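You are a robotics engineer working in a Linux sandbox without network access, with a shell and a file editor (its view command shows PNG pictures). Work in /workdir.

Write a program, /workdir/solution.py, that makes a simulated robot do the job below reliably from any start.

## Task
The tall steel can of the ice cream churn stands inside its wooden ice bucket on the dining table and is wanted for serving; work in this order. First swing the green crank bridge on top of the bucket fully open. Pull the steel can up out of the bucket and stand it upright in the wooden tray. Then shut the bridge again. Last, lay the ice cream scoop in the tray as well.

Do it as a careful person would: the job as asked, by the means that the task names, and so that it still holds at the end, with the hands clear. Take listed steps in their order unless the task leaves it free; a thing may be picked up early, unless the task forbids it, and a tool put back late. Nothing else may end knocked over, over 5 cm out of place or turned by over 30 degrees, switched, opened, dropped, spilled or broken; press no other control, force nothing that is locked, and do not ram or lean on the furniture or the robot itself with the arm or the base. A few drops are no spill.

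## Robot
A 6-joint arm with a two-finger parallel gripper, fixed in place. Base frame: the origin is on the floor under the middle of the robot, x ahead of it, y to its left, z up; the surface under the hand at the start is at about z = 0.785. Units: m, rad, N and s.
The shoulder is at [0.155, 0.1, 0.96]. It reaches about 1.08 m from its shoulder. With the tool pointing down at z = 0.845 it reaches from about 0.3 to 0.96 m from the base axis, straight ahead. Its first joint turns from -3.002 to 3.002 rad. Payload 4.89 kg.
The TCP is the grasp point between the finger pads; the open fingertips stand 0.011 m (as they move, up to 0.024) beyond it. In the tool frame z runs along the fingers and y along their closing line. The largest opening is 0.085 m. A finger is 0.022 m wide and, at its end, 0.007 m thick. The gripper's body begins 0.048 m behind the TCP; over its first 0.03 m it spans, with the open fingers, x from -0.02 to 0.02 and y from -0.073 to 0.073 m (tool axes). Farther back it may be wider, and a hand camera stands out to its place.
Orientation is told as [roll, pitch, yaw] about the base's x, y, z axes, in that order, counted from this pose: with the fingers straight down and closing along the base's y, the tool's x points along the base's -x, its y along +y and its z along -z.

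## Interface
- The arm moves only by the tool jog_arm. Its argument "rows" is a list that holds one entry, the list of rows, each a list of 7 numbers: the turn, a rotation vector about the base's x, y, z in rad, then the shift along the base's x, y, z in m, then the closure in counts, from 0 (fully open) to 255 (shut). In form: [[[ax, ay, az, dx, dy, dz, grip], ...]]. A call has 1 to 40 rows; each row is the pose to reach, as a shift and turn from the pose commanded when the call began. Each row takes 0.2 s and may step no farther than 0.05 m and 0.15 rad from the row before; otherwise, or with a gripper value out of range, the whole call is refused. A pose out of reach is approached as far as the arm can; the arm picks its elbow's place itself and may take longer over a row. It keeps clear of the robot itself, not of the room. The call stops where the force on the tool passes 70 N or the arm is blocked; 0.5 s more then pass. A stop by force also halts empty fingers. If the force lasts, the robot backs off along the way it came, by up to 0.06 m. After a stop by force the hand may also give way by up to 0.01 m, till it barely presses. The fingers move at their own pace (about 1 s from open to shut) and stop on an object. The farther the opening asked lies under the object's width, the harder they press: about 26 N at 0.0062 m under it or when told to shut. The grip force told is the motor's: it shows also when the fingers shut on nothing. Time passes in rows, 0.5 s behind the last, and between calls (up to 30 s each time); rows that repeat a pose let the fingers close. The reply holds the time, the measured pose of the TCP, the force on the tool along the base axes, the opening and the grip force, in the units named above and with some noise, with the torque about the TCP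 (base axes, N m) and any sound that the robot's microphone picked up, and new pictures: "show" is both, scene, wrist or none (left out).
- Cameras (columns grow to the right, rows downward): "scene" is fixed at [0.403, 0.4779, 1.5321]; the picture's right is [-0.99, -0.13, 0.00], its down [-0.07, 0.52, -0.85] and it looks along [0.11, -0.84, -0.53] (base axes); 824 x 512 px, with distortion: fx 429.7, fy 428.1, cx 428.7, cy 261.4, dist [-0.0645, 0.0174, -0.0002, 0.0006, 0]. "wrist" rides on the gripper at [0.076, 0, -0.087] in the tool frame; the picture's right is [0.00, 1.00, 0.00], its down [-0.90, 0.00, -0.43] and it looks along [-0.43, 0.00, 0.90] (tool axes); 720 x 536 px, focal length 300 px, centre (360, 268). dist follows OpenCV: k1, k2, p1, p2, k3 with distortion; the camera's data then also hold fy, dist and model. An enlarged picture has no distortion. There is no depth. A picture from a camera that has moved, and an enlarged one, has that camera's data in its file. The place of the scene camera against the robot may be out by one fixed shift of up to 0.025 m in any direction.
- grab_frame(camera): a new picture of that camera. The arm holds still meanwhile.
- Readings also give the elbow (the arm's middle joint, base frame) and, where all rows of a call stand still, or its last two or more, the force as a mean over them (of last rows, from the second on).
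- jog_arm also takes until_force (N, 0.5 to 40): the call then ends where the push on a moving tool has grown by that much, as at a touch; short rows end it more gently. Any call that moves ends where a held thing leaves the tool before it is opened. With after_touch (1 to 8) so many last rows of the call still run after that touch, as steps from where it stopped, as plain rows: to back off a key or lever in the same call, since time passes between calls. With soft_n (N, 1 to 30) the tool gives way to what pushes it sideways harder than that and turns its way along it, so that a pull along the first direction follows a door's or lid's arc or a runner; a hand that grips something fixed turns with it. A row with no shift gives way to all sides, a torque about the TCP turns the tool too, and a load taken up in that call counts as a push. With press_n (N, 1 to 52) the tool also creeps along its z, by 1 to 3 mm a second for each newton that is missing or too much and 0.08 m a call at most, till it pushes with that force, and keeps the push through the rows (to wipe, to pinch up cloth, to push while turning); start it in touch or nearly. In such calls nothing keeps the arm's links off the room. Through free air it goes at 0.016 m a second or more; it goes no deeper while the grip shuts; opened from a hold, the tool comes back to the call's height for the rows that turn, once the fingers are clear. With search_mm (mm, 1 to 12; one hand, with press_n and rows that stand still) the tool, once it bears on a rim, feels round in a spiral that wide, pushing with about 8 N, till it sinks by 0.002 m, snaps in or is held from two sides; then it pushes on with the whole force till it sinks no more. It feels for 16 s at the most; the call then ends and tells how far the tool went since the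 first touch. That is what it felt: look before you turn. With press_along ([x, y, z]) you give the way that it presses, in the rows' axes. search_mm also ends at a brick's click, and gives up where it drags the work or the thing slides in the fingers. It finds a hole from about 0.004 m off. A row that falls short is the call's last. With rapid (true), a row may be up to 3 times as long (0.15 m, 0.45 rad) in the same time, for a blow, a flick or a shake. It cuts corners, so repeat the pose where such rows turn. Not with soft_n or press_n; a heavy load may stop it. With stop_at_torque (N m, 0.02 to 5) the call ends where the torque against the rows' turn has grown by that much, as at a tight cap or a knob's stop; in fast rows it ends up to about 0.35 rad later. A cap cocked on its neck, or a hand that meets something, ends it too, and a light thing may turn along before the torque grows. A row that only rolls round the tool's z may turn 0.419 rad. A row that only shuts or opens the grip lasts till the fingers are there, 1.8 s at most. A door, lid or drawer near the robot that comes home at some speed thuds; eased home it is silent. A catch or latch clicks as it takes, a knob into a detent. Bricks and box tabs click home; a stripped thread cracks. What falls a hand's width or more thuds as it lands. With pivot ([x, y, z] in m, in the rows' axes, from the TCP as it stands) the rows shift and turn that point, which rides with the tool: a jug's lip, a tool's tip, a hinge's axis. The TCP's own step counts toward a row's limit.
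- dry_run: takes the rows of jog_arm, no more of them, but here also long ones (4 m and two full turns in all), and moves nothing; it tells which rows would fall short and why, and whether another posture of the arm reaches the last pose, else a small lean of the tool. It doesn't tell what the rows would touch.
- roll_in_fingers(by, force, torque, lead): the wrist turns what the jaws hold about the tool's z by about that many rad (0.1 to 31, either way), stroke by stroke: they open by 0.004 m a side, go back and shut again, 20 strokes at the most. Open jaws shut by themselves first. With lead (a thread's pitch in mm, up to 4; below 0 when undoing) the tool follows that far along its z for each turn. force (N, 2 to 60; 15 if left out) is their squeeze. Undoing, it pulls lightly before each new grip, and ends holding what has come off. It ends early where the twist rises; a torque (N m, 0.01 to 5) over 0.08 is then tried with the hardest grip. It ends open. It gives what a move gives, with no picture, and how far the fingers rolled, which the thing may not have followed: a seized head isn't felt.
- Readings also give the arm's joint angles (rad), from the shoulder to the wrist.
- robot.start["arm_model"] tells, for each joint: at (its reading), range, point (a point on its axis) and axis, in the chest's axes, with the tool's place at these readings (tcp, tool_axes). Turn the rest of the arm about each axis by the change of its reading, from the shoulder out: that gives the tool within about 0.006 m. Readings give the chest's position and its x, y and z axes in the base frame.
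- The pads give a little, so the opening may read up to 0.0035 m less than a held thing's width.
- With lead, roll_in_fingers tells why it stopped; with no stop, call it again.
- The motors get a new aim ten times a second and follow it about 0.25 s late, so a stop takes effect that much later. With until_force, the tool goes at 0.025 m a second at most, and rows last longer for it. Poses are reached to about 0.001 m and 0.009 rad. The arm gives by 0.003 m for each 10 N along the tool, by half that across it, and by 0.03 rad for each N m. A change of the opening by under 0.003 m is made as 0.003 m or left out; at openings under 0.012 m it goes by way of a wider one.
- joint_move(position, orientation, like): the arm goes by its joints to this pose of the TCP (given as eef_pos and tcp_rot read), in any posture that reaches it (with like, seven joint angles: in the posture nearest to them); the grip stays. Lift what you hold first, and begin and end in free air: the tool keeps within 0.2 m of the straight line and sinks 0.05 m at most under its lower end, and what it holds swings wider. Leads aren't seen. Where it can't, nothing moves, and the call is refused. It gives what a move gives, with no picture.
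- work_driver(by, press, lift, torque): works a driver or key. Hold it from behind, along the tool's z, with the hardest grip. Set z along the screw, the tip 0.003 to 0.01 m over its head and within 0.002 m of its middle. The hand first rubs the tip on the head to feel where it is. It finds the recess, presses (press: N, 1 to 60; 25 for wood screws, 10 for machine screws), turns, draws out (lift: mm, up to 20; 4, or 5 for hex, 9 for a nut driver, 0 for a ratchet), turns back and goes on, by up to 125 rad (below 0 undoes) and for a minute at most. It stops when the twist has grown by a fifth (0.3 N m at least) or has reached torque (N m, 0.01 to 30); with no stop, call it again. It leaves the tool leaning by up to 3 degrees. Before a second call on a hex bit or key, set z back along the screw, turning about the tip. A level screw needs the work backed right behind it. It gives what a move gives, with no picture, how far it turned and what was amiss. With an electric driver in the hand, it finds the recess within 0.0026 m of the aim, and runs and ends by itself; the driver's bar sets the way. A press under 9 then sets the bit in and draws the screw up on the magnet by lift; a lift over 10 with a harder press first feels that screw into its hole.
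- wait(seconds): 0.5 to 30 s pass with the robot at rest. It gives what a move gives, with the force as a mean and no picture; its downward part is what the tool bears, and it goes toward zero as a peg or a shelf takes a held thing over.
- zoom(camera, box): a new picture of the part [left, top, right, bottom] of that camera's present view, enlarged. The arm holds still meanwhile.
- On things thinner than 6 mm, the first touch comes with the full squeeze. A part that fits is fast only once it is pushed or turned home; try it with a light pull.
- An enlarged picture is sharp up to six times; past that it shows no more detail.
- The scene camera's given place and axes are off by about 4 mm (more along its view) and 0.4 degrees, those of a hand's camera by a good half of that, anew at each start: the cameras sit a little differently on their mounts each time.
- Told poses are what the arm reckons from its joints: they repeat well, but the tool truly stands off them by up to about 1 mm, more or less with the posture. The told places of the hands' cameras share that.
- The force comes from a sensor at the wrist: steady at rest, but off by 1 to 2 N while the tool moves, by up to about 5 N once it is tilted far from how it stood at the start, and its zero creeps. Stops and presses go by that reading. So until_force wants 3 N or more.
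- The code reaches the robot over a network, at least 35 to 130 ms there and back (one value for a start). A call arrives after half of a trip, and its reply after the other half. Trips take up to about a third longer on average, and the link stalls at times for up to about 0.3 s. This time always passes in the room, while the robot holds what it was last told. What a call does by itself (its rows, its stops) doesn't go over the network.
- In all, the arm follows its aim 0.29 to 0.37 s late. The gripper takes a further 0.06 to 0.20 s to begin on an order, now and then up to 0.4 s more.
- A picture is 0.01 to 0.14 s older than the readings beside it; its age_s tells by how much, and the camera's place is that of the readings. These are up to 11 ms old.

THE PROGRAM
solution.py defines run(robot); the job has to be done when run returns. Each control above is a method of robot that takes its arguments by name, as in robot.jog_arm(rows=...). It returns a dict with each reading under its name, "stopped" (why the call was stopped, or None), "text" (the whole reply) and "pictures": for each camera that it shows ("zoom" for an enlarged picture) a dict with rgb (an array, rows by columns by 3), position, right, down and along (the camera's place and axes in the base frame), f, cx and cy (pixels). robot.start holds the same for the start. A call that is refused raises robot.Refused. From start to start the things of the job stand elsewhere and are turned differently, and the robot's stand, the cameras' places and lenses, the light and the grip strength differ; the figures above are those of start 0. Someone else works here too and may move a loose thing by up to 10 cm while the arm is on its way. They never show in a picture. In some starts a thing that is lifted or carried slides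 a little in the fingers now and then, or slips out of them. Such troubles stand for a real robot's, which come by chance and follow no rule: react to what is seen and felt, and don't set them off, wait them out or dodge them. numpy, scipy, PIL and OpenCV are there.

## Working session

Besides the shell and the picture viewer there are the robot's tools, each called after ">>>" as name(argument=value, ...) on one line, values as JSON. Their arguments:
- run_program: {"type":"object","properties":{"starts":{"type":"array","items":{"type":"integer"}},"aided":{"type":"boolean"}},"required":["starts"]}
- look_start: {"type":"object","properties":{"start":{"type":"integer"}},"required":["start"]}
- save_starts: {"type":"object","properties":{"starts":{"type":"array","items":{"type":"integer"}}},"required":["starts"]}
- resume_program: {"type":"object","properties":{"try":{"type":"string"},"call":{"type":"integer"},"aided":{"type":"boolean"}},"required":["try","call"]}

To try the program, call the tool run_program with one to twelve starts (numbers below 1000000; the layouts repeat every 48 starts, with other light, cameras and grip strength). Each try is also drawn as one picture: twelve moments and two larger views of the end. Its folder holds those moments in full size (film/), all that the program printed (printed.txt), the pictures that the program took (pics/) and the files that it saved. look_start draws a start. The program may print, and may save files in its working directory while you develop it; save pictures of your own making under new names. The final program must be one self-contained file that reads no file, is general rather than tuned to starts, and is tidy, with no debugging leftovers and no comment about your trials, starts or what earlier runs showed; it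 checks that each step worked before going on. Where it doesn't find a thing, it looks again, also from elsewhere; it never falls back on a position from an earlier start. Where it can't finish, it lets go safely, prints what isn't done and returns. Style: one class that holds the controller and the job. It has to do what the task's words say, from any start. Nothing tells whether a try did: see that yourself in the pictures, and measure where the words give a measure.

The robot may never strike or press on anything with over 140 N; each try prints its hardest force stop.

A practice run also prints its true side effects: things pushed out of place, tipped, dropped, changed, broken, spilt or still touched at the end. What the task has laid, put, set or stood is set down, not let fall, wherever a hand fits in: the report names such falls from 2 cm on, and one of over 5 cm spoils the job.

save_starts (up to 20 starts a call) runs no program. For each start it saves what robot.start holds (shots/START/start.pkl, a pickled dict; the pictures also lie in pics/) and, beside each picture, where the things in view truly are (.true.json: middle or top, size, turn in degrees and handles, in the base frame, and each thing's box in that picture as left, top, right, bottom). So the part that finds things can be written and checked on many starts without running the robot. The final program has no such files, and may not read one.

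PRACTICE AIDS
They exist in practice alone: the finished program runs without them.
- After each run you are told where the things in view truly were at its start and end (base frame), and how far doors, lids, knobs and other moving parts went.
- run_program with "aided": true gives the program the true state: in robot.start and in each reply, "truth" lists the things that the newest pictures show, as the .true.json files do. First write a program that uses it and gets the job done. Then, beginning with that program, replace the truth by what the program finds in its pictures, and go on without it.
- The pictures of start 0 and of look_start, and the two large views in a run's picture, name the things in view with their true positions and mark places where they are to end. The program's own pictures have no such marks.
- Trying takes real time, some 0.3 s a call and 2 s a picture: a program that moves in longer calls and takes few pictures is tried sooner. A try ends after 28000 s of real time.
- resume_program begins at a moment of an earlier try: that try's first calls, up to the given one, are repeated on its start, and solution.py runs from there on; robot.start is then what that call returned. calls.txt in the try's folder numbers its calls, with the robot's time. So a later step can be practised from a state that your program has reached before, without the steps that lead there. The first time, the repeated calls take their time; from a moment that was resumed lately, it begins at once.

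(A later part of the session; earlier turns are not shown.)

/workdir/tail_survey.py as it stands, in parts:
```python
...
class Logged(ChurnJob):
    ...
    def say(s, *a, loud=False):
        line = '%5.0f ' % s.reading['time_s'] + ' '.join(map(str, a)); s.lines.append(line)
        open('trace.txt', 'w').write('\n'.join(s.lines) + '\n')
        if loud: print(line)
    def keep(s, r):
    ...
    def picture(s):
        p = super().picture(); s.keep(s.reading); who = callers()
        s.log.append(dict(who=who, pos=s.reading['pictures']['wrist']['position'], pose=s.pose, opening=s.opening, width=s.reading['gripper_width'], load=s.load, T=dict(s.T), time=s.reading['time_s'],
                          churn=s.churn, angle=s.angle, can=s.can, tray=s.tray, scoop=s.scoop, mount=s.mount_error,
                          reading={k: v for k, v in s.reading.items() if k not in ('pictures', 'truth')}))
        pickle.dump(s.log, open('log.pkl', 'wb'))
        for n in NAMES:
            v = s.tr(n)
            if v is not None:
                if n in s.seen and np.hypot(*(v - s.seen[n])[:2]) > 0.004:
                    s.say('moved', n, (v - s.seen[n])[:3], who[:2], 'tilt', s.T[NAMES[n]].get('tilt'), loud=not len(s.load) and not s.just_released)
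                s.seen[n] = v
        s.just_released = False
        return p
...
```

>>> run_program(starts=[48,49,50,51,52,53,54,55,56,57,58,59], aided=true)

```text
start 48: the program ran to its end; ended at 53 s after 35 calls; force stops 0; side effects: none; picture: runs/020_start48/film.png
truly, at the start (base frame, m): churn bridge middle [0.43, -0.299, 0.998], turned to -0.0 degrees (shut 0.0, open 105.0); churn can middle [0.43, -0.3, 0.876], turned 180.0 degrees; wooden tray top [0.79, -0.5, 0.794], turned 180.0 degrees; ice cream scoop middle [0.654, -0.017, 0.798], turned 136.0 degrees; churn crank middle [0.43, -0.244, 1.076], turned to 0.0 degrees (shut 0.0, open 360.0)
truly, at the end (base frame, m): churn bridge middle [0.43, -0.299, 0.998], turned to -0.0 degrees (shut 0.0, open 105.0); churn can middle [0.43, -0.3, 0.876], turned 180.0 degrees; wooden tray top [0.79, -0.5, 0.794], turned 180.0 degrees; ice cream scoop middle [0.654, -0.017, 0.798], turned 136.0 degrees; clay water jug middle [0.47, 0.02, 0.87], turned -90.0 degrees; drinking glass middle [0.95, 0.08, 0.83], turned 35.0 degrees; churn crank middle [0.43, -0.244, 1.076], turned to 0.0 degrees (shut 0.0, open 360.0)
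truly, parts that move: churn bridge turns from 0 (shut) to 105 (open) degrees: -0 at the start, -0 to -0 on the way, -0 at the end; churn crank turns from 0 (shut) to 360 (open) degrees: 0 at the start, 0 to 0 on the way, 0 at the end
   21 find bar ['run', '<module>'] [ 0.43  -0.295 -1.572  0.   ] err 5.3 0.3 180.0 extra 0.000 vis 2.00 q 0.83
   29 find tray ['run', '<module>'] [ 0.795 -0.503 -0.002  0.   ] err -5.2 3.2 -0.1 extra 0.000 vis 1.79 q 0.94
time 52.7

start 49: the program ran to its end; ended at 55 s after 35 calls; force stops 0; side effects: none; picture: runs/020_start49/film.png
truly, at the start (base frame, m): churn bridge middle [0.43, -0.249, 0.998], turned to -0.0 degrees (shut 0.0, open 105.0); churn can middle [0.43, -0.25, 0.876], turned 180.0 degrees; wooden tray top [0.79, -0.45, 0.794], turned 180.0 degrees; ice cream scoop middle [0.757, 0.038, 0.798], turned -116.0 degrees; churn crank middle [0.43, -0.194, 1.076], turned to 0.0 degrees (shut 0.0, open 360.0)
truly, at the end (base frame, m): churn bridge middle [0.43, -0.249, 0.998], turned to -0.0 degrees (shut 0.0, open 105.0); churn can middle [0.43, -0.25, 0.876], turned 180.0 degrees; wooden tray top [0.79, -0.45, 0.794], turned 180.0 degrees; ice cream scoop middle [0.757, 0.038, 0.798], turned -116.0 degrees; drinking glass middle [0.95, 0.13, 0.83], turned 35.0 degrees; clay water jug middle [0.47, 0.07, 0.87], turned -90.0 degrees
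truly, parts that move: churn bridge turns from 0 (shut) to 105 (open) degrees: -0 at the start, -0 to -0 on the way, -0 at the end; churn crank turns from 0 (shut) to 360 (open) degrees: 0 at the start, 0 to 0 on the way, 0 at the end
   22 find bar ['run', '<module>'] [ 0.429 -0.246 -1.571  0.   ] err 3.8 0.6 -180.0 extra 0.000 vis 2.00 q 0.83
time 55.0

start 50: the program ran to its end; ended at 58 s after 35 calls; force stops 0; side effects: none; picture: runs/020_start50/film.png
truly, at the start (base frame, m): churn bridge middle [0.48, -0.299, 0.998], turned to -0.0 degrees (shut 0.0, open 105.0); churn can middle [0.48, -0.3, 0.876], turned 180.0 degrees; wooden tray top [0.84, -0.5, 0.794], turned 180.0 degrees; ice cream scoop middle [0.719, 0.019, 0.798], turned -155.0 degrees; churn crank middle [0.48, -0.244, 1.076], turned to 0.0 degrees (shut 0.0, open 360.0)
truly, at the end (base frame, m): churn bridge middle [0.48, -0.299, 0.998], turned to -0.0 degrees (shut 0.0, open 105.0); churn can middle [0.48, -0.3, 0.876], turned 180.0 degrees; wooden tray top [0.84, -0.5, 0.794], turned 180.0 degrees; ice cream scoop middle [0.719, 0.019, 0.798], turned -155.0 degrees; clay water jug middle [0.52, 0.02, 0.87], turned -90.0 degrees; drinking glass middle [1.0, 0.08, 0.83], turned 35.0 degrees; churn crank middle [0.48, -0.244, 1.076], turned to 0.0 degrees (shut 0.0, open 360.0)
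truly, parts that move: churn bridge turns from 0 (shut) to 105 (open) degrees: -0 at the start, -0 to -0 on the way, -0 at the end; churn crank turns from 0 (shut) to 360 (open) degrees: 0 at the start, 0 to 0 on the way, 0 at the end
    0 find bar ['run', '<module>'] [ 0.476 -0.294 -1.586  0.   ] err 5.8 3.5 179.1 extra 0.000 vis 1.00 q 0.85
time 58.0

start 51: the program ran to its end; ended at 60 s after 37 calls; force stops 0; side effects: none; picture: runs/020_start51/film.png
truly, at the start (base frame, m): churn bridge middle [0.43, -0.349, 0.998], turned to -0.0 degrees (shut 0.0, open 105.0); churn can middle [0.43, -0.35, 0.876], turned 180.0 degrees; wooden tray top [0.79, -0.55, 0.794], turned 180.0 degrees; ice cream scoop middle [0.923, -0.252, 0.798], turned 53.0 degrees; churn crank middle [0.43, -0.294, 1.076], turned to 0.0 degrees (shut 0.0, open 360.0)
truly, at the end (base frame, m): churn bridge middle [0.43, -0.349, 0.998], turned to -0.0 degrees (shut 0.0, open 105.0); churn can middle [0.43, -0.35, 0.876], turned 180.0 degrees; wooden tray top [0.79, -0.55, 0.794], turned 180.0 degrees; ice cream scoop middle [0.923, -0.252, 0.798], turned 53.0 degrees; drinking glass middle [0.95, 0.03, 0.83], turned 35.0 degrees; churn crank middle [0.43, -0.294, 1.076], turned to 0.0 degrees (shut 0.0, open 360.0)
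truly, parts that move: churn bridge turns from 0 (shut) to 105 (open) degrees: -0 at the start, -0 to -0 on the way, -0 at the end; churn crank turns from 0 (shut) to 360 (open) degrees: 0 at the start, 0 to 0 on the way, 0 at the end
   24 find bar ['run', '<module>'] [ 0.429 -0.345 -1.574  0.   ] err 5.1 0.7 179.8 extra 0.000 vis 2.00 q 0.83
time 59.9

start 52: the program ran to its end; ended at 56 s after 35 calls; force stops 0; side effects: none; picture: runs/020_start52/film.png
truly, at the start (base frame, m): churn bridge middle [0.43, -0.349, 0.998], turned to -0.0 degrees (shut 0.0, open 105.0); churn can middle [0.43, -0.35, 0.876], turned 180.0 degrees; wooden tray top [0.79, -0.55, 0.794], turned 180.0 degrees; ice cream scoop middle [0.868, -0.208, 0.798], turned -148.0 degrees; churn crank middle [0.43, -0.294, 1.076], turned to 0.0 degrees (shut 0.0, open 360.0)
truly, at the end (base frame, m): churn bridge middle [0.43, -0.349, 0.998], turned to -0.0 degrees (shut 0.0, open 105.0); churn can middle [0.43, -0.35, 0.876], turned 180.0 degrees; wooden tray top [0.79, -0.55, 0.794], turned 180.0 degrees; ice cream scoop middle [0.868, -0.208, 0.798], turned -148.0 degrees; drinking glass middle [0.95, 0.03, 0.83], turned 35.0 degrees; churn crank middle [0.43, -0.294, 1.076], turned to 0.0 degrees (shut 0.0, open 360.0); clay water jug middle [0.47, -0.03, 0.87], turned -90.0 degrees
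truly, parts that move: churn bridge turns from 0 (shut) to 105 (open) degrees: -0 at the start, -0 to -0 on the way, -0 at the end; churn crank turns from 0 (shut) to 360 (open) degrees: 0 at the start, 0 to 0 on the way, 0 at the end; churn dasher turns from 0 (shut) to 360 (open) degrees: 0 at the start, 0 to 0 on the way, 0 at the end
   22 find bar ['run', '<module>'] [ 0.431 -0.346 -1.571  0.   ] err 3.6 -0.7 -180.0 extra 0.000 vis 2.00 q 0.84
   31 find tray ['run', '<module>'] [ 0.797 -0.557  0.003  0.   ] err -6.5 6.5 0.2 extra 0.000 vis 1.69 q 0.94
time 56.1

start 53: the program ran to its end; ended at 61 s after 37 calls; force stops 0; side effects: none; picture: runs/020_start53/film.png
truly, at the start (base frame, m): churn bridge middle [0.48, -0.299, 0.998], turned to -0.0 degrees (shut 0.0, open 105.0); churn can middle [0.48, -0.3, 0.876], turned -180.0 degrees; wooden tray top [0.84, -0.5, 0.794], turned 180.0 degrees; ice cream scoop middle [0.889, -0.181, 0.798], turned 40.0 degrees; churn crank middle [0.48, -0.244, 1.076], turned to 0.0 degrees (shut 0.0, open 360.0)
truly, at the end (base frame, m): churn bridge middle [0.48, -0.299, 0.998], turned to -0.0 degrees (shut 0.0, open 105.0); churn can middle [0.48, -0.3, 0.876], turned -180.0 degrees; wooden tray top [0.84, -0.5, 0.794], turned 180.0 degrees; ice cream scoop middle [0.889, -0.181, 0.798], turned 40.0 degrees; churn crank middle [0.48, -0.244, 1.076], turned to 0.0 degrees (shut 0.0, open 360.0); drinking glass middle [1.0, 0.08, 0.83], turned 35.0 degrees; clay water jug middle [0.52, 0.021, 0.87], turned -90.0 degrees; churn dasher middle [0.48, -0.3, 0.867], turned to 0.0 degrees (shut 0.0, open 360.0); ice cream churn middle [0.48, -0.305, 0.885], turned 180.0 degrees
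truly, parts that move: churn bridge turns from 0 (shut) to 105 (open) degrees: -0 at the start, -0 to -0 on the way, -0 at the end; churn crank turns from 0 (shut) to 360 (open) degrees: 0 at the start, 0 to 0 on the way, 0 at the end; churn dasher turns from 0 (shut) to 360 (open) degrees: 0 at the start, 0 to 0 on the way, 0 at the end
time 61.4

start 54: the program ran to its end; ended at 56 s after 35 calls; force stops 0; side effects: none; picture: runs/020_start54/film.png
truly, at the start (base frame, m): churn bridge middle [0.48, -0.299, 0.998], turned to -0.0 degrees (shut 0.0, open 105.0); churn can middle [0.48, -0.3, 0.876], turned -180.0 degrees; wooden tray top [0.84, -0.5, 0.794], turned 180.0 degrees; ice cream scoop middle [0.692, -0.052, 0.798], turned -123.0 degrees; churn crank middle [0.48, -0.244, 1.076], turned to 0.0 degrees (shut 0.0, open 360.0)
truly, at the end (base frame, m): churn bridge middle [0.48, -0.299, 0.998], turned to -0.0 degrees (shut 0.0, open 105.0); churn can middle [0.48, -0.3, 0.876], turned -180.0 degrees; wooden tray top [0.84, -0.5, 0.794], turned 180.0 degrees; ice cream scoop middle [0.692, -0.052, 0.798], turned -123.0 degrees; clay water jug middle [0.52, 0.021, 0.87], turned -90.0 degrees; churn crank middle [0.48, -0.244, 1.076], turned to 0.0 degrees (shut 0.0, open 360.0); drinking glass middle [1.0, 0.08, 0.83], turned 35.0 degrees
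truly, parts that move: churn bridge turns from 0 (shut) to 105 (open) degrees: -0 at the start, -0 to -0 on the way, -0 at the end; churn crank turns from 0 (shut) to 360 (open) degrees: 0 at the start, 0 to 0 on the way, 0 at the end
    0 find bar ['run', '<module>'] [ 0.481 -0.297 -1.571  0.   ] err 3.4 -0.7 -180.0 extra 0.000 vis 1.00 q 0.78
time 55.9

start 55: the program ran to its end; ended at 67 s after 40 calls; force stops 0; side effects: none; picture: runs/020_start55/film.png
truly, at the start (base frame, m): churn bridge middle [0.48, -0.249, 0.998], turned to -0.0 degrees (shut 0.0, open 105.0); churn can middle [0.48, -0.25, 0.876], turned 180.0 degrees; wooden tray top [0.84, -0.45, 0.794], turned 180.0 degrees; ice cream scoop middle [0.738, 0.007, 0.798], turned -41.0 degrees; churn crank middle [0.48, -0.194, 1.076], turned to 0.0 degrees (shut 0.0, open 360.0)
truly, at the end (base frame, m): churn bridge middle [0.48, -0.249, 0.998], turned to -0.0 degrees (shut 0.0, open 105.0); churn can middle [0.48, -0.25, 0.876], turned 180.0 degrees; wooden tray top [0.84, -0.45, 0.794], turned 180.0 degrees; ice cream scoop middle [0.738, 0.007, 0.798], turned -41.0 degrees; clay water jug middle [0.52, 0.07, 0.87], turned -90.0 degrees; drinking glass middle [1.0, 0.13, 0.83], turned 35.0 degrees; churn crank middle [0.48, -0.194, 1.076], turned to 0.0 degrees (shut 0.0, open 360.0)
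truly, parts that move: churn bridge turns from 0 (shut) to 105 (open) degrees: -0 at the start, -0 to -0 on the way, -0 at the end; churn crank turns from 0 (shut) to 360 (open) degrees: 0 at the start, 0 to 0 on the way, 0 at the end
time 66.7

start 56: the program ran to its end; ended at 57 s after 35 calls; force stops 0; side effects: none; picture: runs/020_start56/film.png
truly, at the start (base frame, m): churn bridge middle [0.43, -0.249, 0.998], turned to -0.0 degrees (shut 0.0, open 105.0); churn can middle [0.43, -0.25, 0.876], turned -180.0 degrees; wooden tray top [0.79, -0.45, 0.794], turned 180.0 degrees; ice cream scoop middle [0.821, 0.01, 0.798], turned 179.0 degrees; churn crank middle [0.43, -0.194, 1.076], turned to 0.0 degrees (shut 0.0, open 360.0)
truly, at the end (base frame, m): churn bridge middle [0.43, -0.249, 0.998], turned to -0.0 degrees (shut 0.0, open 105.0); churn can middle [0.43, -0.25, 0.876], turned -180.0 degrees; wooden tray top [0.79, -0.45, 0.794], turned 180.0 degrees; ice cream scoop middle [0.821, 0.01, 0.798], turned 179.0 degrees; drinking glass middle [0.95, 0.13, 0.83], turned 35.0 degrees; clay water jug middle [0.47, 0.071, 0.87], turned -90.0 degrees
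truly, parts that move: churn bridge turns from 0 (shut) to 105 (open) degrees: -0 at the start, -0 to -0 on the way, -0 at the end; churn crank turns from 0 (shut) to 360 (open) degrees: 0 at the start, 0 to 0 on the way, 0 at the end; churn dasher turns from 0 (shut) to 360 (open) degrees: 0 at the start, 0 to 0 on the way, 0 at the end
    0 find bar ['run', '<module>'] [ 0.43  -0.247 -1.569  0.   ] err 3.2 0.1 -179.9 extra 0.000 vis 1.00 q 0.83
time 57.1

start 57: the program ran to its end; ended at 54 s after 35 calls; force stops 0; side effects: none; picture: runs/020_start57/film.png
truly, at the start (base frame, m): churn bridge middle [0.43, -0.299, 0.998], turned to -0.0 degrees (shut 0.0, open 105.0); churn can middle [0.43, -0.3, 0.876], turned -180.0 degrees; wooden tray top [0.79, -0.5, 0.794], turned 180.0 degrees; ice cream scoop middle [0.659, 0.043, 0.798], turned -137.0 degrees
truly, at the end (base frame, m): churn bridge middle [0.43, -0.299, 0.998], turned to -0.0 degrees (shut 0.0, open 105.0); churn can middle [0.43, -0.3, 0.876], turned -180.0 degrees; wooden tray top [0.79, -0.5, 0.794], turned 180.0 degrees; ice cream scoop middle [0.659, 0.043, 0.798], turned -137.0 degrees; clay water jug middle [0.47, 0.021, 0.87], turned -90.0 degrees; drinking glass middle [0.95, 0.08, 0.83], turned 35.0 degrees; churn crank middle [0.43, -0.244, 1.076], turned to 0.0 degrees (shut 0.0, open 360.0)
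truly, parts that move: churn bridge turns from 0 (shut) to 105 (open) degrees: -0 at the start, -0 to -0 on the way, -0 at the end; churn crank turns from 0 (shut) to 360 (open) degrees: 0 at the start, 0 to 0 on the way, 0 at the end
    0 find bar ['run', '<module>'] [ 0.428 -0.295 -1.581  0.   ] err 5.0 1.6 179.4 extra 0.000 vis 1.00 q 0.84
   23 find bar ['run', '<module>'] [ 0.426 -0.293 -1.574  0.   ] err 6.6 3.7 179.8 extra 0.000 vis 2.00 q 0.83
   31 find tray ['run', '<module>'] [ 0.784 -0.497  0.002  0.   ] err 6.5 -3.0 0.1 extra 0.000 vis 1.73 q 0.95
time 53.8

start 58: the program ran to its end; ended at 57 s after 35 calls; force stops 0; side effects: none; picture: runs/020_start58/film.png
truly, at the start (base frame, m): churn bridge middle [0.43, -0.349, 0.998], turned to -0.0 degrees (shut 0.0, open 105.0); churn can middle [0.43, -0.35, 0.876], turned 180.0 degrees; wooden tray top [0.79, -0.55, 0.794], turned 180.0 degrees; ice cream scoop middle [0.847, -0.15, 0.798], turned -115.0 degrees; churn crank middle [0.43, -0.294, 1.076], turned to 0.0 degrees (shut 0.0, open 360.0)
truly, at the end (base frame, m): churn bridge middle [0.43, -0.349, 0.998], turned to -0.0 degrees (shut 0.0, open 105.0); churn can middle [0.43, -0.35, 0.876], turned 180.0 degrees; wooden tray top [0.79, -0.55, 0.794], turned 180.0 degrees; ice cream scoop middle [0.847, -0.15, 0.798], turned -115.0 degrees; drinking glass middle [0.95, 0.03, 0.83], turned 35.0 degrees; clay water jug middle [0.47, -0.03, 0.87], turned -90.0 degrees; churn crank middle [0.43, -0.294, 1.076], turned to 0.0 degrees (shut 0.0, open 360.0)
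truly, parts that move: churn bridge turns from 0 (shut) to 105 (open) degrees: -0 at the start, -0 to -0 on the way, -0 at the end; churn crank turns from 0 (shut) to 360 (open) degrees: 0 at the start, 0 to 0 on the way, 0 at the end; churn dasher turns from 0 (shut) to 360 (open) degrees: 0 at the start, 0 to 0 on the way, 0 at the end
    0 find bar ['run', '<module>'] [ 0.426 -0.35  -1.573  0.   ] err 0.1 3.9 179.9 extra 0.000 vis 1.00 q 0.84
   23 find bar ['run', '<module>'] [ 0.43  -0.345 -1.574  0.   ] err 5.1 -0.3 179.8 extra 0.000 vis 2.00 q 0.82
time 56.7

start 59: the program ran to its end; ended at 60 s after 37 calls; force stops 0; side effects: none; picture: runs/020_start59/film.png
truly, at the start (base frame, m): churn bridge middle [0.482, -0.409, 0.998], turned to -0.0 degrees (shut 0.0, open 105.0); churn can middle [0.481, -0.41, 0.876], turned 135.0 degrees; wooden tray top [0.594, -0.806, 0.794], turned 135.0 degrees; ice cream scoop middle [0.752, -0.465, 0.798], turned -92.0 degrees; churn crank middle [0.52, -0.371, 1.076], turned to 0.0 degrees (shut 0.0, open 360.0)
truly, at the end (base frame, m): churn bridge middle [0.482, -0.409, 0.998], turned to -0.0 degrees (shut 0.0, open 105.0); churn can middle [0.481, -0.41, 0.876], turned 135.0 degrees; ice cream scoop middle [0.752, -0.465, 0.798], turned -92.0 degrees; churn crank middle [0.52, -0.371, 1.076], turned to 0.0 degrees (shut 0.0, open 360.0); clay water jug middle [0.736, -0.212, 0.87], turned -135.0 degrees; churn dasher middle [0.481, -0.41, 0.867], turned to 0.0 degrees (shut 0.0, open 360.0); ice cream churn middle [0.477, -0.414, 0.885], turned 135.0 degrees
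truly, parts that move: churn bridge turns from 0 (shut) to 105 (open) degrees: -0 at the start, -0 to -0 on the way, -0 at the end; churn crank turns from 0 (shut) to 360 (open) degrees: 0 at the start, 0 to 0 on the way, 0 at the end; churn dasher turns from 0 (shut) to 360 (open) degrees: 0 at the start, 0 to 0 on the way, 0 at the end
    0 find bar ['run', '<module>'] [ 0.48  -0.404  0.768  0.   ] err 4.1 5.1 -1.0 extra 0.000 vis 1.00 q 0.89
   24 find bar ['run', '<module>'] [ 0.481 -0.404  0.777  0.   ] err 4.6 4.3 -0.5 extra 0.000 vis 2.00 q 0.87
time 59.9
```

```bash
cd /workdir && sed -i "s/        if loud: print(line)/        if loud and not s.quiet: print(line)/; s/^    just_released = False/    just_released = False; quiet = True/" tail_survey.py && cat core.py tail_survey.py > solution.py
```

```text
(no output)
```

>>> run_program(starts=[60,61,62,63,64,65,66,67,68,69,70,71], aided=true)

```text
start 60: the program ran to its end; ended at 65 s after 42 calls; force stops 0; side effects: none; picture: runs/021_start60/film.png
truly, at the start (base frame, m): churn bridge middle [0.349, 0.43, 0.998], turned to -0.0 degrees (shut 0.0, open 105.0); churn can middle [0.35, 0.43, 0.876], turned -90.0 degrees; wooden tray top [0.55, 0.79, 0.794], turned -90.0 degrees; ice cream scoop middle [0.219, 0.899, 0.798], turned -178.0 degrees; churn crank middle [0.294, 0.43, 1.076], turned to 0.0 degrees (shut 0.0, open 360.0)
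truly, at the end (base frame, m): churn bridge middle [0.349, 0.43, 0.998], turned to -0.0 degrees (shut 0.0, open 105.0); churn can middle [0.35, 0.43, 0.876], turned -90.0 degrees; wooden tray top [0.55, 0.79, 0.794], turned -90.0 degrees; ice cream scoop middle [0.219, 0.899, 0.798], turned -178.0 degrees; drinking glass middle [-0.03, 0.95, 0.83], turned 125.0 degrees; churn crank middle [0.294, 0.43, 1.076], turned to 0.0 degrees (shut 0.0, open 360.0); clay water jug middle [0.029, 0.47, 0.87], turned 0.0 degrees
truly, parts that move: churn bridge turns from 0 (shut) to 105 (open) degrees: -0 at the start, -0 to -0 on the way, -0 at the end; churn crank turns from 0 (shut) to 360 (open) degrees: 0 at the start, 0 to 0 on the way, 0 at the end; churn dasher turns from 0 (shut) to 360 (open) degrees: 0 at the start, 0 to 0 on the way, 0 at the end
time 64.6

start 61: the program ran to its end; ended at 60 s after 35 calls; force stops 0; side effects: none; picture: runs/021_start61/film.png
truly, at the start (base frame, m): churn bridge middle [0.43, -0.349, 0.998], turned to -0.0 degrees (shut 0.0, open 105.0); churn can middle [0.43, -0.35, 0.876], turned 180.0 degrees; wooden tray top [0.79, -0.55, 0.794], turned 180.0 degrees; ice cream scoop middle [0.87, -0.227, 0.798], turned -32.0 degrees; churn crank middle [0.43, -0.294, 1.076], turned to 0.0 degrees (shut 0.0, open 360.0)
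truly, at the end (base frame, m): churn bridge middle [0.43, -0.349, 0.998], turned to -0.0 degrees (shut 0.0, open 105.0); churn can middle [0.43, -0.35, 0.876], turned 180.0 degrees; wooden tray top [0.79, -0.55, 0.794], turned 180.0 degrees; ice cream scoop middle [0.87, -0.227, 0.798], turned -32.0 degrees; drinking glass middle [0.95, 0.03, 0.83], turned 35.0 degrees; churn crank middle [0.43, -0.294, 1.076], turned to 0.0 degrees (shut 0.0, open 360.0); clay water jug middle [0.47, -0.03, 0.87], turned -90.0 degrees
truly, parts that move: churn bridge turns from 0 (shut) to 105 (open) degrees: -0 at the start, -0 to -0 on the way, -0 at the end; churn crank turns from 0 (shut) to 360 (open) degrees: 0 at the start, 0 to 0 on the way, 0 at the end; churn dasher turns from 0 (shut) to 360 (open) degrees: 0 at the start, 0 to 0 on the way, 0 at the end
time 59.6

start 62: the program ran to its end; ended at 59 s after 35 calls; force stops 0; side effects: none; picture: runs/021_start62/film.png
truly, at the start (base frame, m): churn bridge middle [0.43, -0.349, 0.998], turned to -0.0 degrees (shut 0.0, open 105.0); churn can middle [0.43, -0.35, 0.876], turned 180.0 degrees; wooden tray top [0.79, -0.55, 0.794], turned 180.0 degrees; ice cream scoop middle [0.672, -0.145, 0.798], turned -165.0 degrees; churn crank middle [0.43, -0.294, 1.076], turned to 0.0 degrees (shut 0.0, open 360.0)
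truly, at the end (base frame, m): churn bridge middle [0.43, -0.349, 0.998], turned to -0.0 degrees (shut 0.0, open 105.0); churn can middle [0.43, -0.35, 0.876], turned 180.0 degrees; wooden tray top [0.79, -0.55, 0.794], turned 180.0 degrees; ice cream scoop middle [0.672, -0.145, 0.798], turned -165.0 degrees; churn crank middle [0.43, -0.294, 1.076], turned to 0.0 degrees (shut 0.0, open 360.0); clay water jug middle [0.47, -0.03, 0.87], turned -90.0 degrees; drinking glass middle [0.95, 0.03, 0.83], turned 35.0 degrees
truly, parts that move: churn bridge turns from 0 (shut) to 105 (open) degrees: -0 at the start, -0 to -0 on the way, -0 at the end; churn crank turns from 0 (shut) to 360 (open) degrees: 0 at the start, 0 to 0 on the way, 0 at the end
time 58.6

start 63: the program ran to its end; ended at 54 s after 35 calls; force stops 0; side effects: none; picture: runs/021_start63/film.png
truly, at the start (base frame, m): churn bridge middle [0.43, -0.249, 0.998], turned to -0.0 degrees (shut 0.0, open 105.0); churn can middle [0.43, -0.25, 0.876], turned -180.0 degrees; wooden tray top [0.79, -0.45, 0.794], turned 180.0 degrees; ice cream scoop middle [0.747, -0.024, 0.798], turned 118.0 degrees; churn crank middle [0.43, -0.194, 1.076], turned to 0.0 degrees (shut 0.0, open 360.0)
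truly, at the end (base frame, m): churn bridge middle [0.43, -0.249, 0.998], turned to -0.0 degrees (shut 0.0, open 105.0); churn can middle [0.43, -0.25, 0.876], turned -180.0 degrees; wooden tray top [0.79, -0.45, 0.794], turned 180.0 degrees; ice cream scoop middle [0.747, -0.024, 0.798], turned 118.0 degrees; drinking glass middle [0.95, 0.13, 0.83], turned 35.0 degrees; clay water jug middle [0.47, 0.071, 0.87], turned -90.0 degrees; churn crank middle [0.43, -0.194, 1.076], turned to 0.0 degrees (shut 0.0, open 360.0)
truly, parts that move: churn bridge turns from 0 (shut) to 105 (open) degrees: -0 at the start, -0 to -0 on the way, -0 at the end; churn crank turns from 0 (shut) to 360 (open) degrees: 0 at the start, 0 to 0 on the way, 0 at the end
time 53.6

start 64: the program ran to its end; ended at 64 s after 40 calls; force stops 0; side effects: none; picture: runs/021_start64/film.png
truly, at the start (base frame, m): churn bridge middle [0.48, -0.249, 0.998], turned to -0.0 degrees (shut 0.0, open 105.0); churn can middle [0.48, -0.25, 0.876], turned 180.0 degrees; wooden tray top [0.84, -0.45, 0.794], turned 180.0 degrees; ice cream scoop middle [0.769, -0.015, 0.798], turned -172.0 degrees; churn crank middle [0.48, -0.194, 1.076], turned to 0.0 degrees (shut 0.0, open 360.0)
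truly, at the end (base frame, m): churn bridge middle [0.48, -0.249, 0.998], turned to -0.0 degrees (shut 0.0, open 105.0); churn can middle [0.48, -0.25, 0.876], turned 180.0 degrees; wooden tray top [0.84, -0.45, 0.794], turned 180.0 degrees; ice cream scoop middle [0.769, -0.015, 0.798], turned -172.0 degrees; drinking glass middle [1.0, 0.13, 0.83], turned 35.0 degrees; clay water jug middle [0.52, 0.07, 0.87], turned -90.0 degrees
truly, parts that move: churn bridge turns from 0 (shut) to 105 (open) degrees: -0 at the start, -0 to -0 on the way, -0 at the end; churn crank turns from 0 (shut) to 360 (open) degrees: 0 at the start, 0 to 0 on the way, 0 at the end
time 64.5

start 65: the program ran to its end; ended at 62 s after 37 calls; force stops 0; side effects: none; picture: runs/021_start65/film.png
truly, at the start (base frame, m): churn bridge middle [0.43, -0.349, 0.998], turned to -0.0 degrees (shut 0.0, open 105.0); churn can middle [0.43, -0.35, 0.876], turned 180.0 degrees; wooden tray top [0.79, -0.55, 0.794], turned 180.0 degrees; ice cream scoop middle [0.914, -0.239, 0.798], turned 117.0 degrees; churn crank middle [0.43, -0.294, 1.076], turned to 0.0 degrees (shut 0.0, open 360.0)
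truly, at the end (base frame, m): churn bridge middle [0.43, -0.349, 0.998], turned to -0.0 degrees (shut 0.0, open 105.0); churn can middle [0.43, -0.35, 0.876], turned 180.0 degrees; wooden tray top [0.79, -0.55, 0.794], turned 180.0 degrees; ice cream scoop middle [0.914, -0.239, 0.798], turned 117.0 degrees; drinking glass middle [0.95, 0.03, 0.83], turned 35.0 degrees; churn crank middle [0.43, -0.294, 1.076], turned to 0.0 degrees (shut 0.0, open 360.0); clay water jug middle [0.47, -0.03, 0.87], turned -90.0 degrees
truly, parts that move: churn bridge turns from 0 (shut) to 105 (open) degrees: -0 at the start, -0 to -0 on the way, -0 at the end; churn crank turns from 0 (shut) to 360 (open) degrees: 0 at the start, 0 to 0 on the way, 0 at the end; churn dasher turns from 0 (shut) to 360 (open) degrees: 0 at the start, 0 to 0 on the way, 0 at the end
time 62.4

start 66: the program ran to its end; ended at 60 s after 35 calls; force stops 0; side effects: none; picture: runs/021_start66/film.png
truly, at the start (base frame, m): churn bridge middle [0.43, -0.249, 0.998], turned to -0.0 degrees (shut 0.0, open 105.0); churn can middle [0.43, -0.25, 0.876], turned 180.0 degrees; wooden tray top [0.79, -0.45, 0.794], turned 180.0 degrees; ice cream scoop middle [0.826, -0.135, 0.798], turned -58.0 degrees; churn crank middle [0.43, -0.194, 1.076], turned to 0.0 degrees (shut 0.0, open 360.0)
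truly, at the end (base frame, m): churn bridge middle [0.43, -0.249, 0.998], turned to -0.0 degrees (shut 0.0, open 105.0); churn can middle [0.43, -0.25, 0.876], turned 180.0 degrees; wooden tray top [0.79, -0.45, 0.794], turned 180.0 degrees; ice cream scoop middle [0.826, -0.135, 0.798], turned -58.0 degrees; drinking glass middle [0.95, 0.13, 0.83], turned 35.0 degrees; churn crank middle [0.43, -0.194, 1.076], turned to 0.0 degrees (shut 0.0, open 360.0); clay water jug middle [0.47, 0.07, 0.87], turned -90.0 degrees
truly, parts that move: churn bridge turns from 0 (shut) to 105 (open) degrees: -0 at the start, -0 to -0 on the way, -0 at the end; churn crank turns from 0 (shut) to 360 (open) degrees: 0 at the start, 0 to 0 on the way, 0 at the end; churn dasher turns from 0 (shut) to 360 (open) degrees: 0 at the start, 0 to 0 on the way, 0 at the end
time 59.5

start 67: the program ran to its end; ended at 57 s after 37 calls; force stops 0; side effects: none; picture: runs/021_start67/film.png
truly, at the start (base frame, m): churn bridge middle [0.43, -0.349, 0.998], turned to -0.0 degrees (shut 0.0, open 105.0); churn can middle [0.43, -0.35, 0.876], turned -180.0 degrees; wooden tray top [0.79, -0.55, 0.794], turned 180.0 degrees; ice cream scoop middle [0.919, -0.244, 0.798], turned -161.0 degrees; churn crank middle [0.43, -0.294, 1.076], turned to 0.0 degrees (shut 0.0, open 360.0)
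truly, at the end (base frame, m): churn bridge middle [0.43, -0.349, 0.998], turned to -0.0 degrees (shut 0.0, open 105.0); churn can middle [0.43, -0.35, 0.876], turned -180.0 degrees; wooden tray top [0.79, -0.55, 0.794], turned 180.0 degrees; ice cream scoop middle [0.919, -0.244, 0.798], turned -161.0 degrees; drinking glass middle [0.95, 0.03, 0.83], turned 35.0 degrees; churn crank middle [0.43, -0.294, 1.076], turned to 0.0 degrees (shut 0.0, open 360.0)
truly, parts that move: churn bridge turns from 0 (shut) to 105 (open) degrees: -0 at the start, -0 to -0 on the way, -0 at the end; churn crank turns from 0 (shut) to 360 (open) degrees: 0 at the start, 0 to 0 on the way, 0 at the end; churn dasher turns from 0 (shut) to 360 (open) degrees: 0 at the start, 0 to 0 on the way, 0 at the end
time 57.0

start 68: the program ran to its end; ended at 55 s after 35 calls; force stops 0; side effects: none; picture: runs/021_start68/film.png
truly, at the start (base frame, m): churn bridge middle [0.48, -0.299, 0.998], turned to -0.0 degrees (shut 0.0, open 105.0); churn can middle [0.48, -0.3, 0.876], turned 180.0 degrees; wooden tray top [0.84, -0.5, 0.794], turned 180.0 degrees; ice cream scoop middle [0.861, -0.076, 0.798], turned 75.0 degrees; churn crank middle [0.48, -0.244, 1.076], turned to 0.0 degrees (shut 0.0, open 360.0)
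truly, at the end (base frame, m): churn bridge middle [0.48, -0.299, 0.998], turned to -0.0 degrees (shut 0.0, open 105.0); churn can middle [0.48, -0.3, 0.876], turned 180.0 degrees; wooden tray top [0.84, -0.5, 0.794], turned 180.0 degrees; ice cream scoop middle [0.861, -0.076, 0.798], turned 75.0 degrees; drinking glass middle [1.0, 0.08, 0.83], turned 35.0 degrees; clay water jug middle [0.52, 0.02, 0.87], turned -90.0 degrees; churn crank middle [0.48, -0.244, 1.076], turned to 0.0 degrees (shut 0.0, open 360.0)
truly, parts that move: churn bridge turns from 0 (shut) to 105 (open) degrees: -0 at the start, -0 to -0 on the way, -0 at the end; churn crank turns from 0 (shut) to 360 (open) degrees: 0 at the start, 0 to 0 on the way, 0 at the end
time 54.6

start 69: the program ran to its end; ended at 59 s after 35 calls; force stops 0; side effects: none; picture: runs/021_start69/film.png
truly, at the start (base frame, m): churn bridge middle [0.48, -0.299, 0.998], turned to -0.0 degrees (shut 0.0, open 105.0); churn can middle [0.48, -0.3, 0.876], turned -180.0 degrees; wooden tray top [0.84, -0.5, 0.794], turned 180.0 degrees; ice cream scoop middle [0.847, -0.095, 0.798], turned 47.0 degrees; churn crank middle [0.48, -0.244, 1.076], turned to 0.0 degrees (shut 0.0, open 360.0)
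truly, at the end (base frame, m): churn bridge middle [0.48, -0.299, 0.998], turned to -0.0 degrees (shut 0.0, open 105.0); churn can middle [0.48, -0.3, 0.876], turned -180.0 degrees; wooden tray top [0.84, -0.5, 0.794], turned 180.0 degrees; ice cream scoop middle [0.847, -0.095, 0.798], turned 47.0 degrees; drinking glass middle [1.0, 0.08, 0.83], turned 35.0 degrees; clay water jug middle [0.52, 0.021, 0.87], turned -90.0 degrees; churn crank middle [0.48, -0.244, 1.076], turned to 0.0 degrees (shut 0.0, open 360.0)
truly, parts that move: churn bridge turns from 0 (shut) to 105 (open) degrees: -0 at the start, -0 to -0 on the way, -0 at the end; churn crank turns from 0 (shut) to 360 (open) degrees: 0 at the start, 0 to 0 on the way, 0 at the end
time 58.9

start 70: the program ran to its end; ended at 63 s after 40 calls; force stops 0; side effects: none; picture: runs/021_start70/film.png
truly, at the start (base frame, m): churn bridge middle [0.48, -0.249, 0.998], turned to -0.0 degrees (shut 0.0, open 105.0); churn can middle [0.48, -0.25, 0.876], turned -180.0 degrees; wooden tray top [0.84, -0.45, 0.794], turned 180.0 degrees; ice cream scoop middle [0.794, 0.064, 0.798], turned 149.0 degrees; churn crank middle [0.48, -0.194, 1.076], turned to 0.0 degrees (shut 0.0, open 360.0)
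truly, at the end (base frame, m): churn bridge middle [0.48, -0.249, 0.998], turned to -0.0 degrees (shut 0.0, open 105.0); churn can middle [0.48, -0.25, 0.876], turned -180.0 degrees; wooden tray top [0.84, -0.45, 0.794], turned 180.0 degrees; ice cream scoop middle [0.794, 0.064, 0.798], turned 149.0 degrees; drinking glass middle [1.0, 0.13, 0.83], turned 35.0 degrees; clay water jug middle [0.52, 0.071, 0.87], turned -90.0 degrees; churn crank middle [0.48, -0.194, 1.076], turned to 0.0 degrees (shut 0.0, open 360.0)
truly, parts that move: churn bridge turns from 0 (shut) to 105 (open) degrees: -0 at the start, -0 to -0 on the way, -0 at the end; churn crank turns from 0 (shut) to 360 (open) degrees: 0 at the start, 0 to 0 on the way, 0 at the end
time 62.9

start 71: the program ran to its end; ended at 69 s after 42 calls; force stops 0; side effects: none; picture: runs/021_start71/film.png
truly, at the start (base frame, m): churn bridge middle [0.349, 0.43, 0.998], turned to -0.0 degrees (shut 0.0, open 105.0); churn can middle [0.35, 0.43, 0.876], turned -90.0 degrees; wooden tray top [0.55, 0.79, 0.794], turned -90.0 degrees; ice cream scoop middle [0.179, 0.858, 0.798], turned -103.0 degrees; churn crank middle [0.294, 0.43, 1.076], turned to 0.0 degrees (shut 0.0, open 360.0)
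truly, at the end (base frame, m): churn bridge middle [0.349, 0.43, 0.998], turned to -0.0 degrees (shut 0.0, open 105.0); churn can middle [0.35, 0.43, 0.876], turned -90.0 degrees; wooden tray top [0.55, 0.79, 0.794], turned -90.0 degrees; ice cream scoop middle [0.179, 0.858, 0.798], turned -103.0 degrees; churn crank middle [0.294, 0.43, 1.076], turned to 0.0 degrees (shut 0.0, open 360.0); drinking glass middle [-0.03, 0.95, 0.83], turned 125.0 degrees; clay water jug middle [0.029, 0.47, 0.87], turned 0.0 degrees
truly, parts that move: churn bridge turns from 0 (shut) to 105 (open) degrees: -0 at the start, -0 to -0 on the way, -0 at the end; churn crank turns from 0 (shut) to 360 (open) degrees: 0 at the start, 0 to 0 on the way, 0 at the end
time 68.8
```

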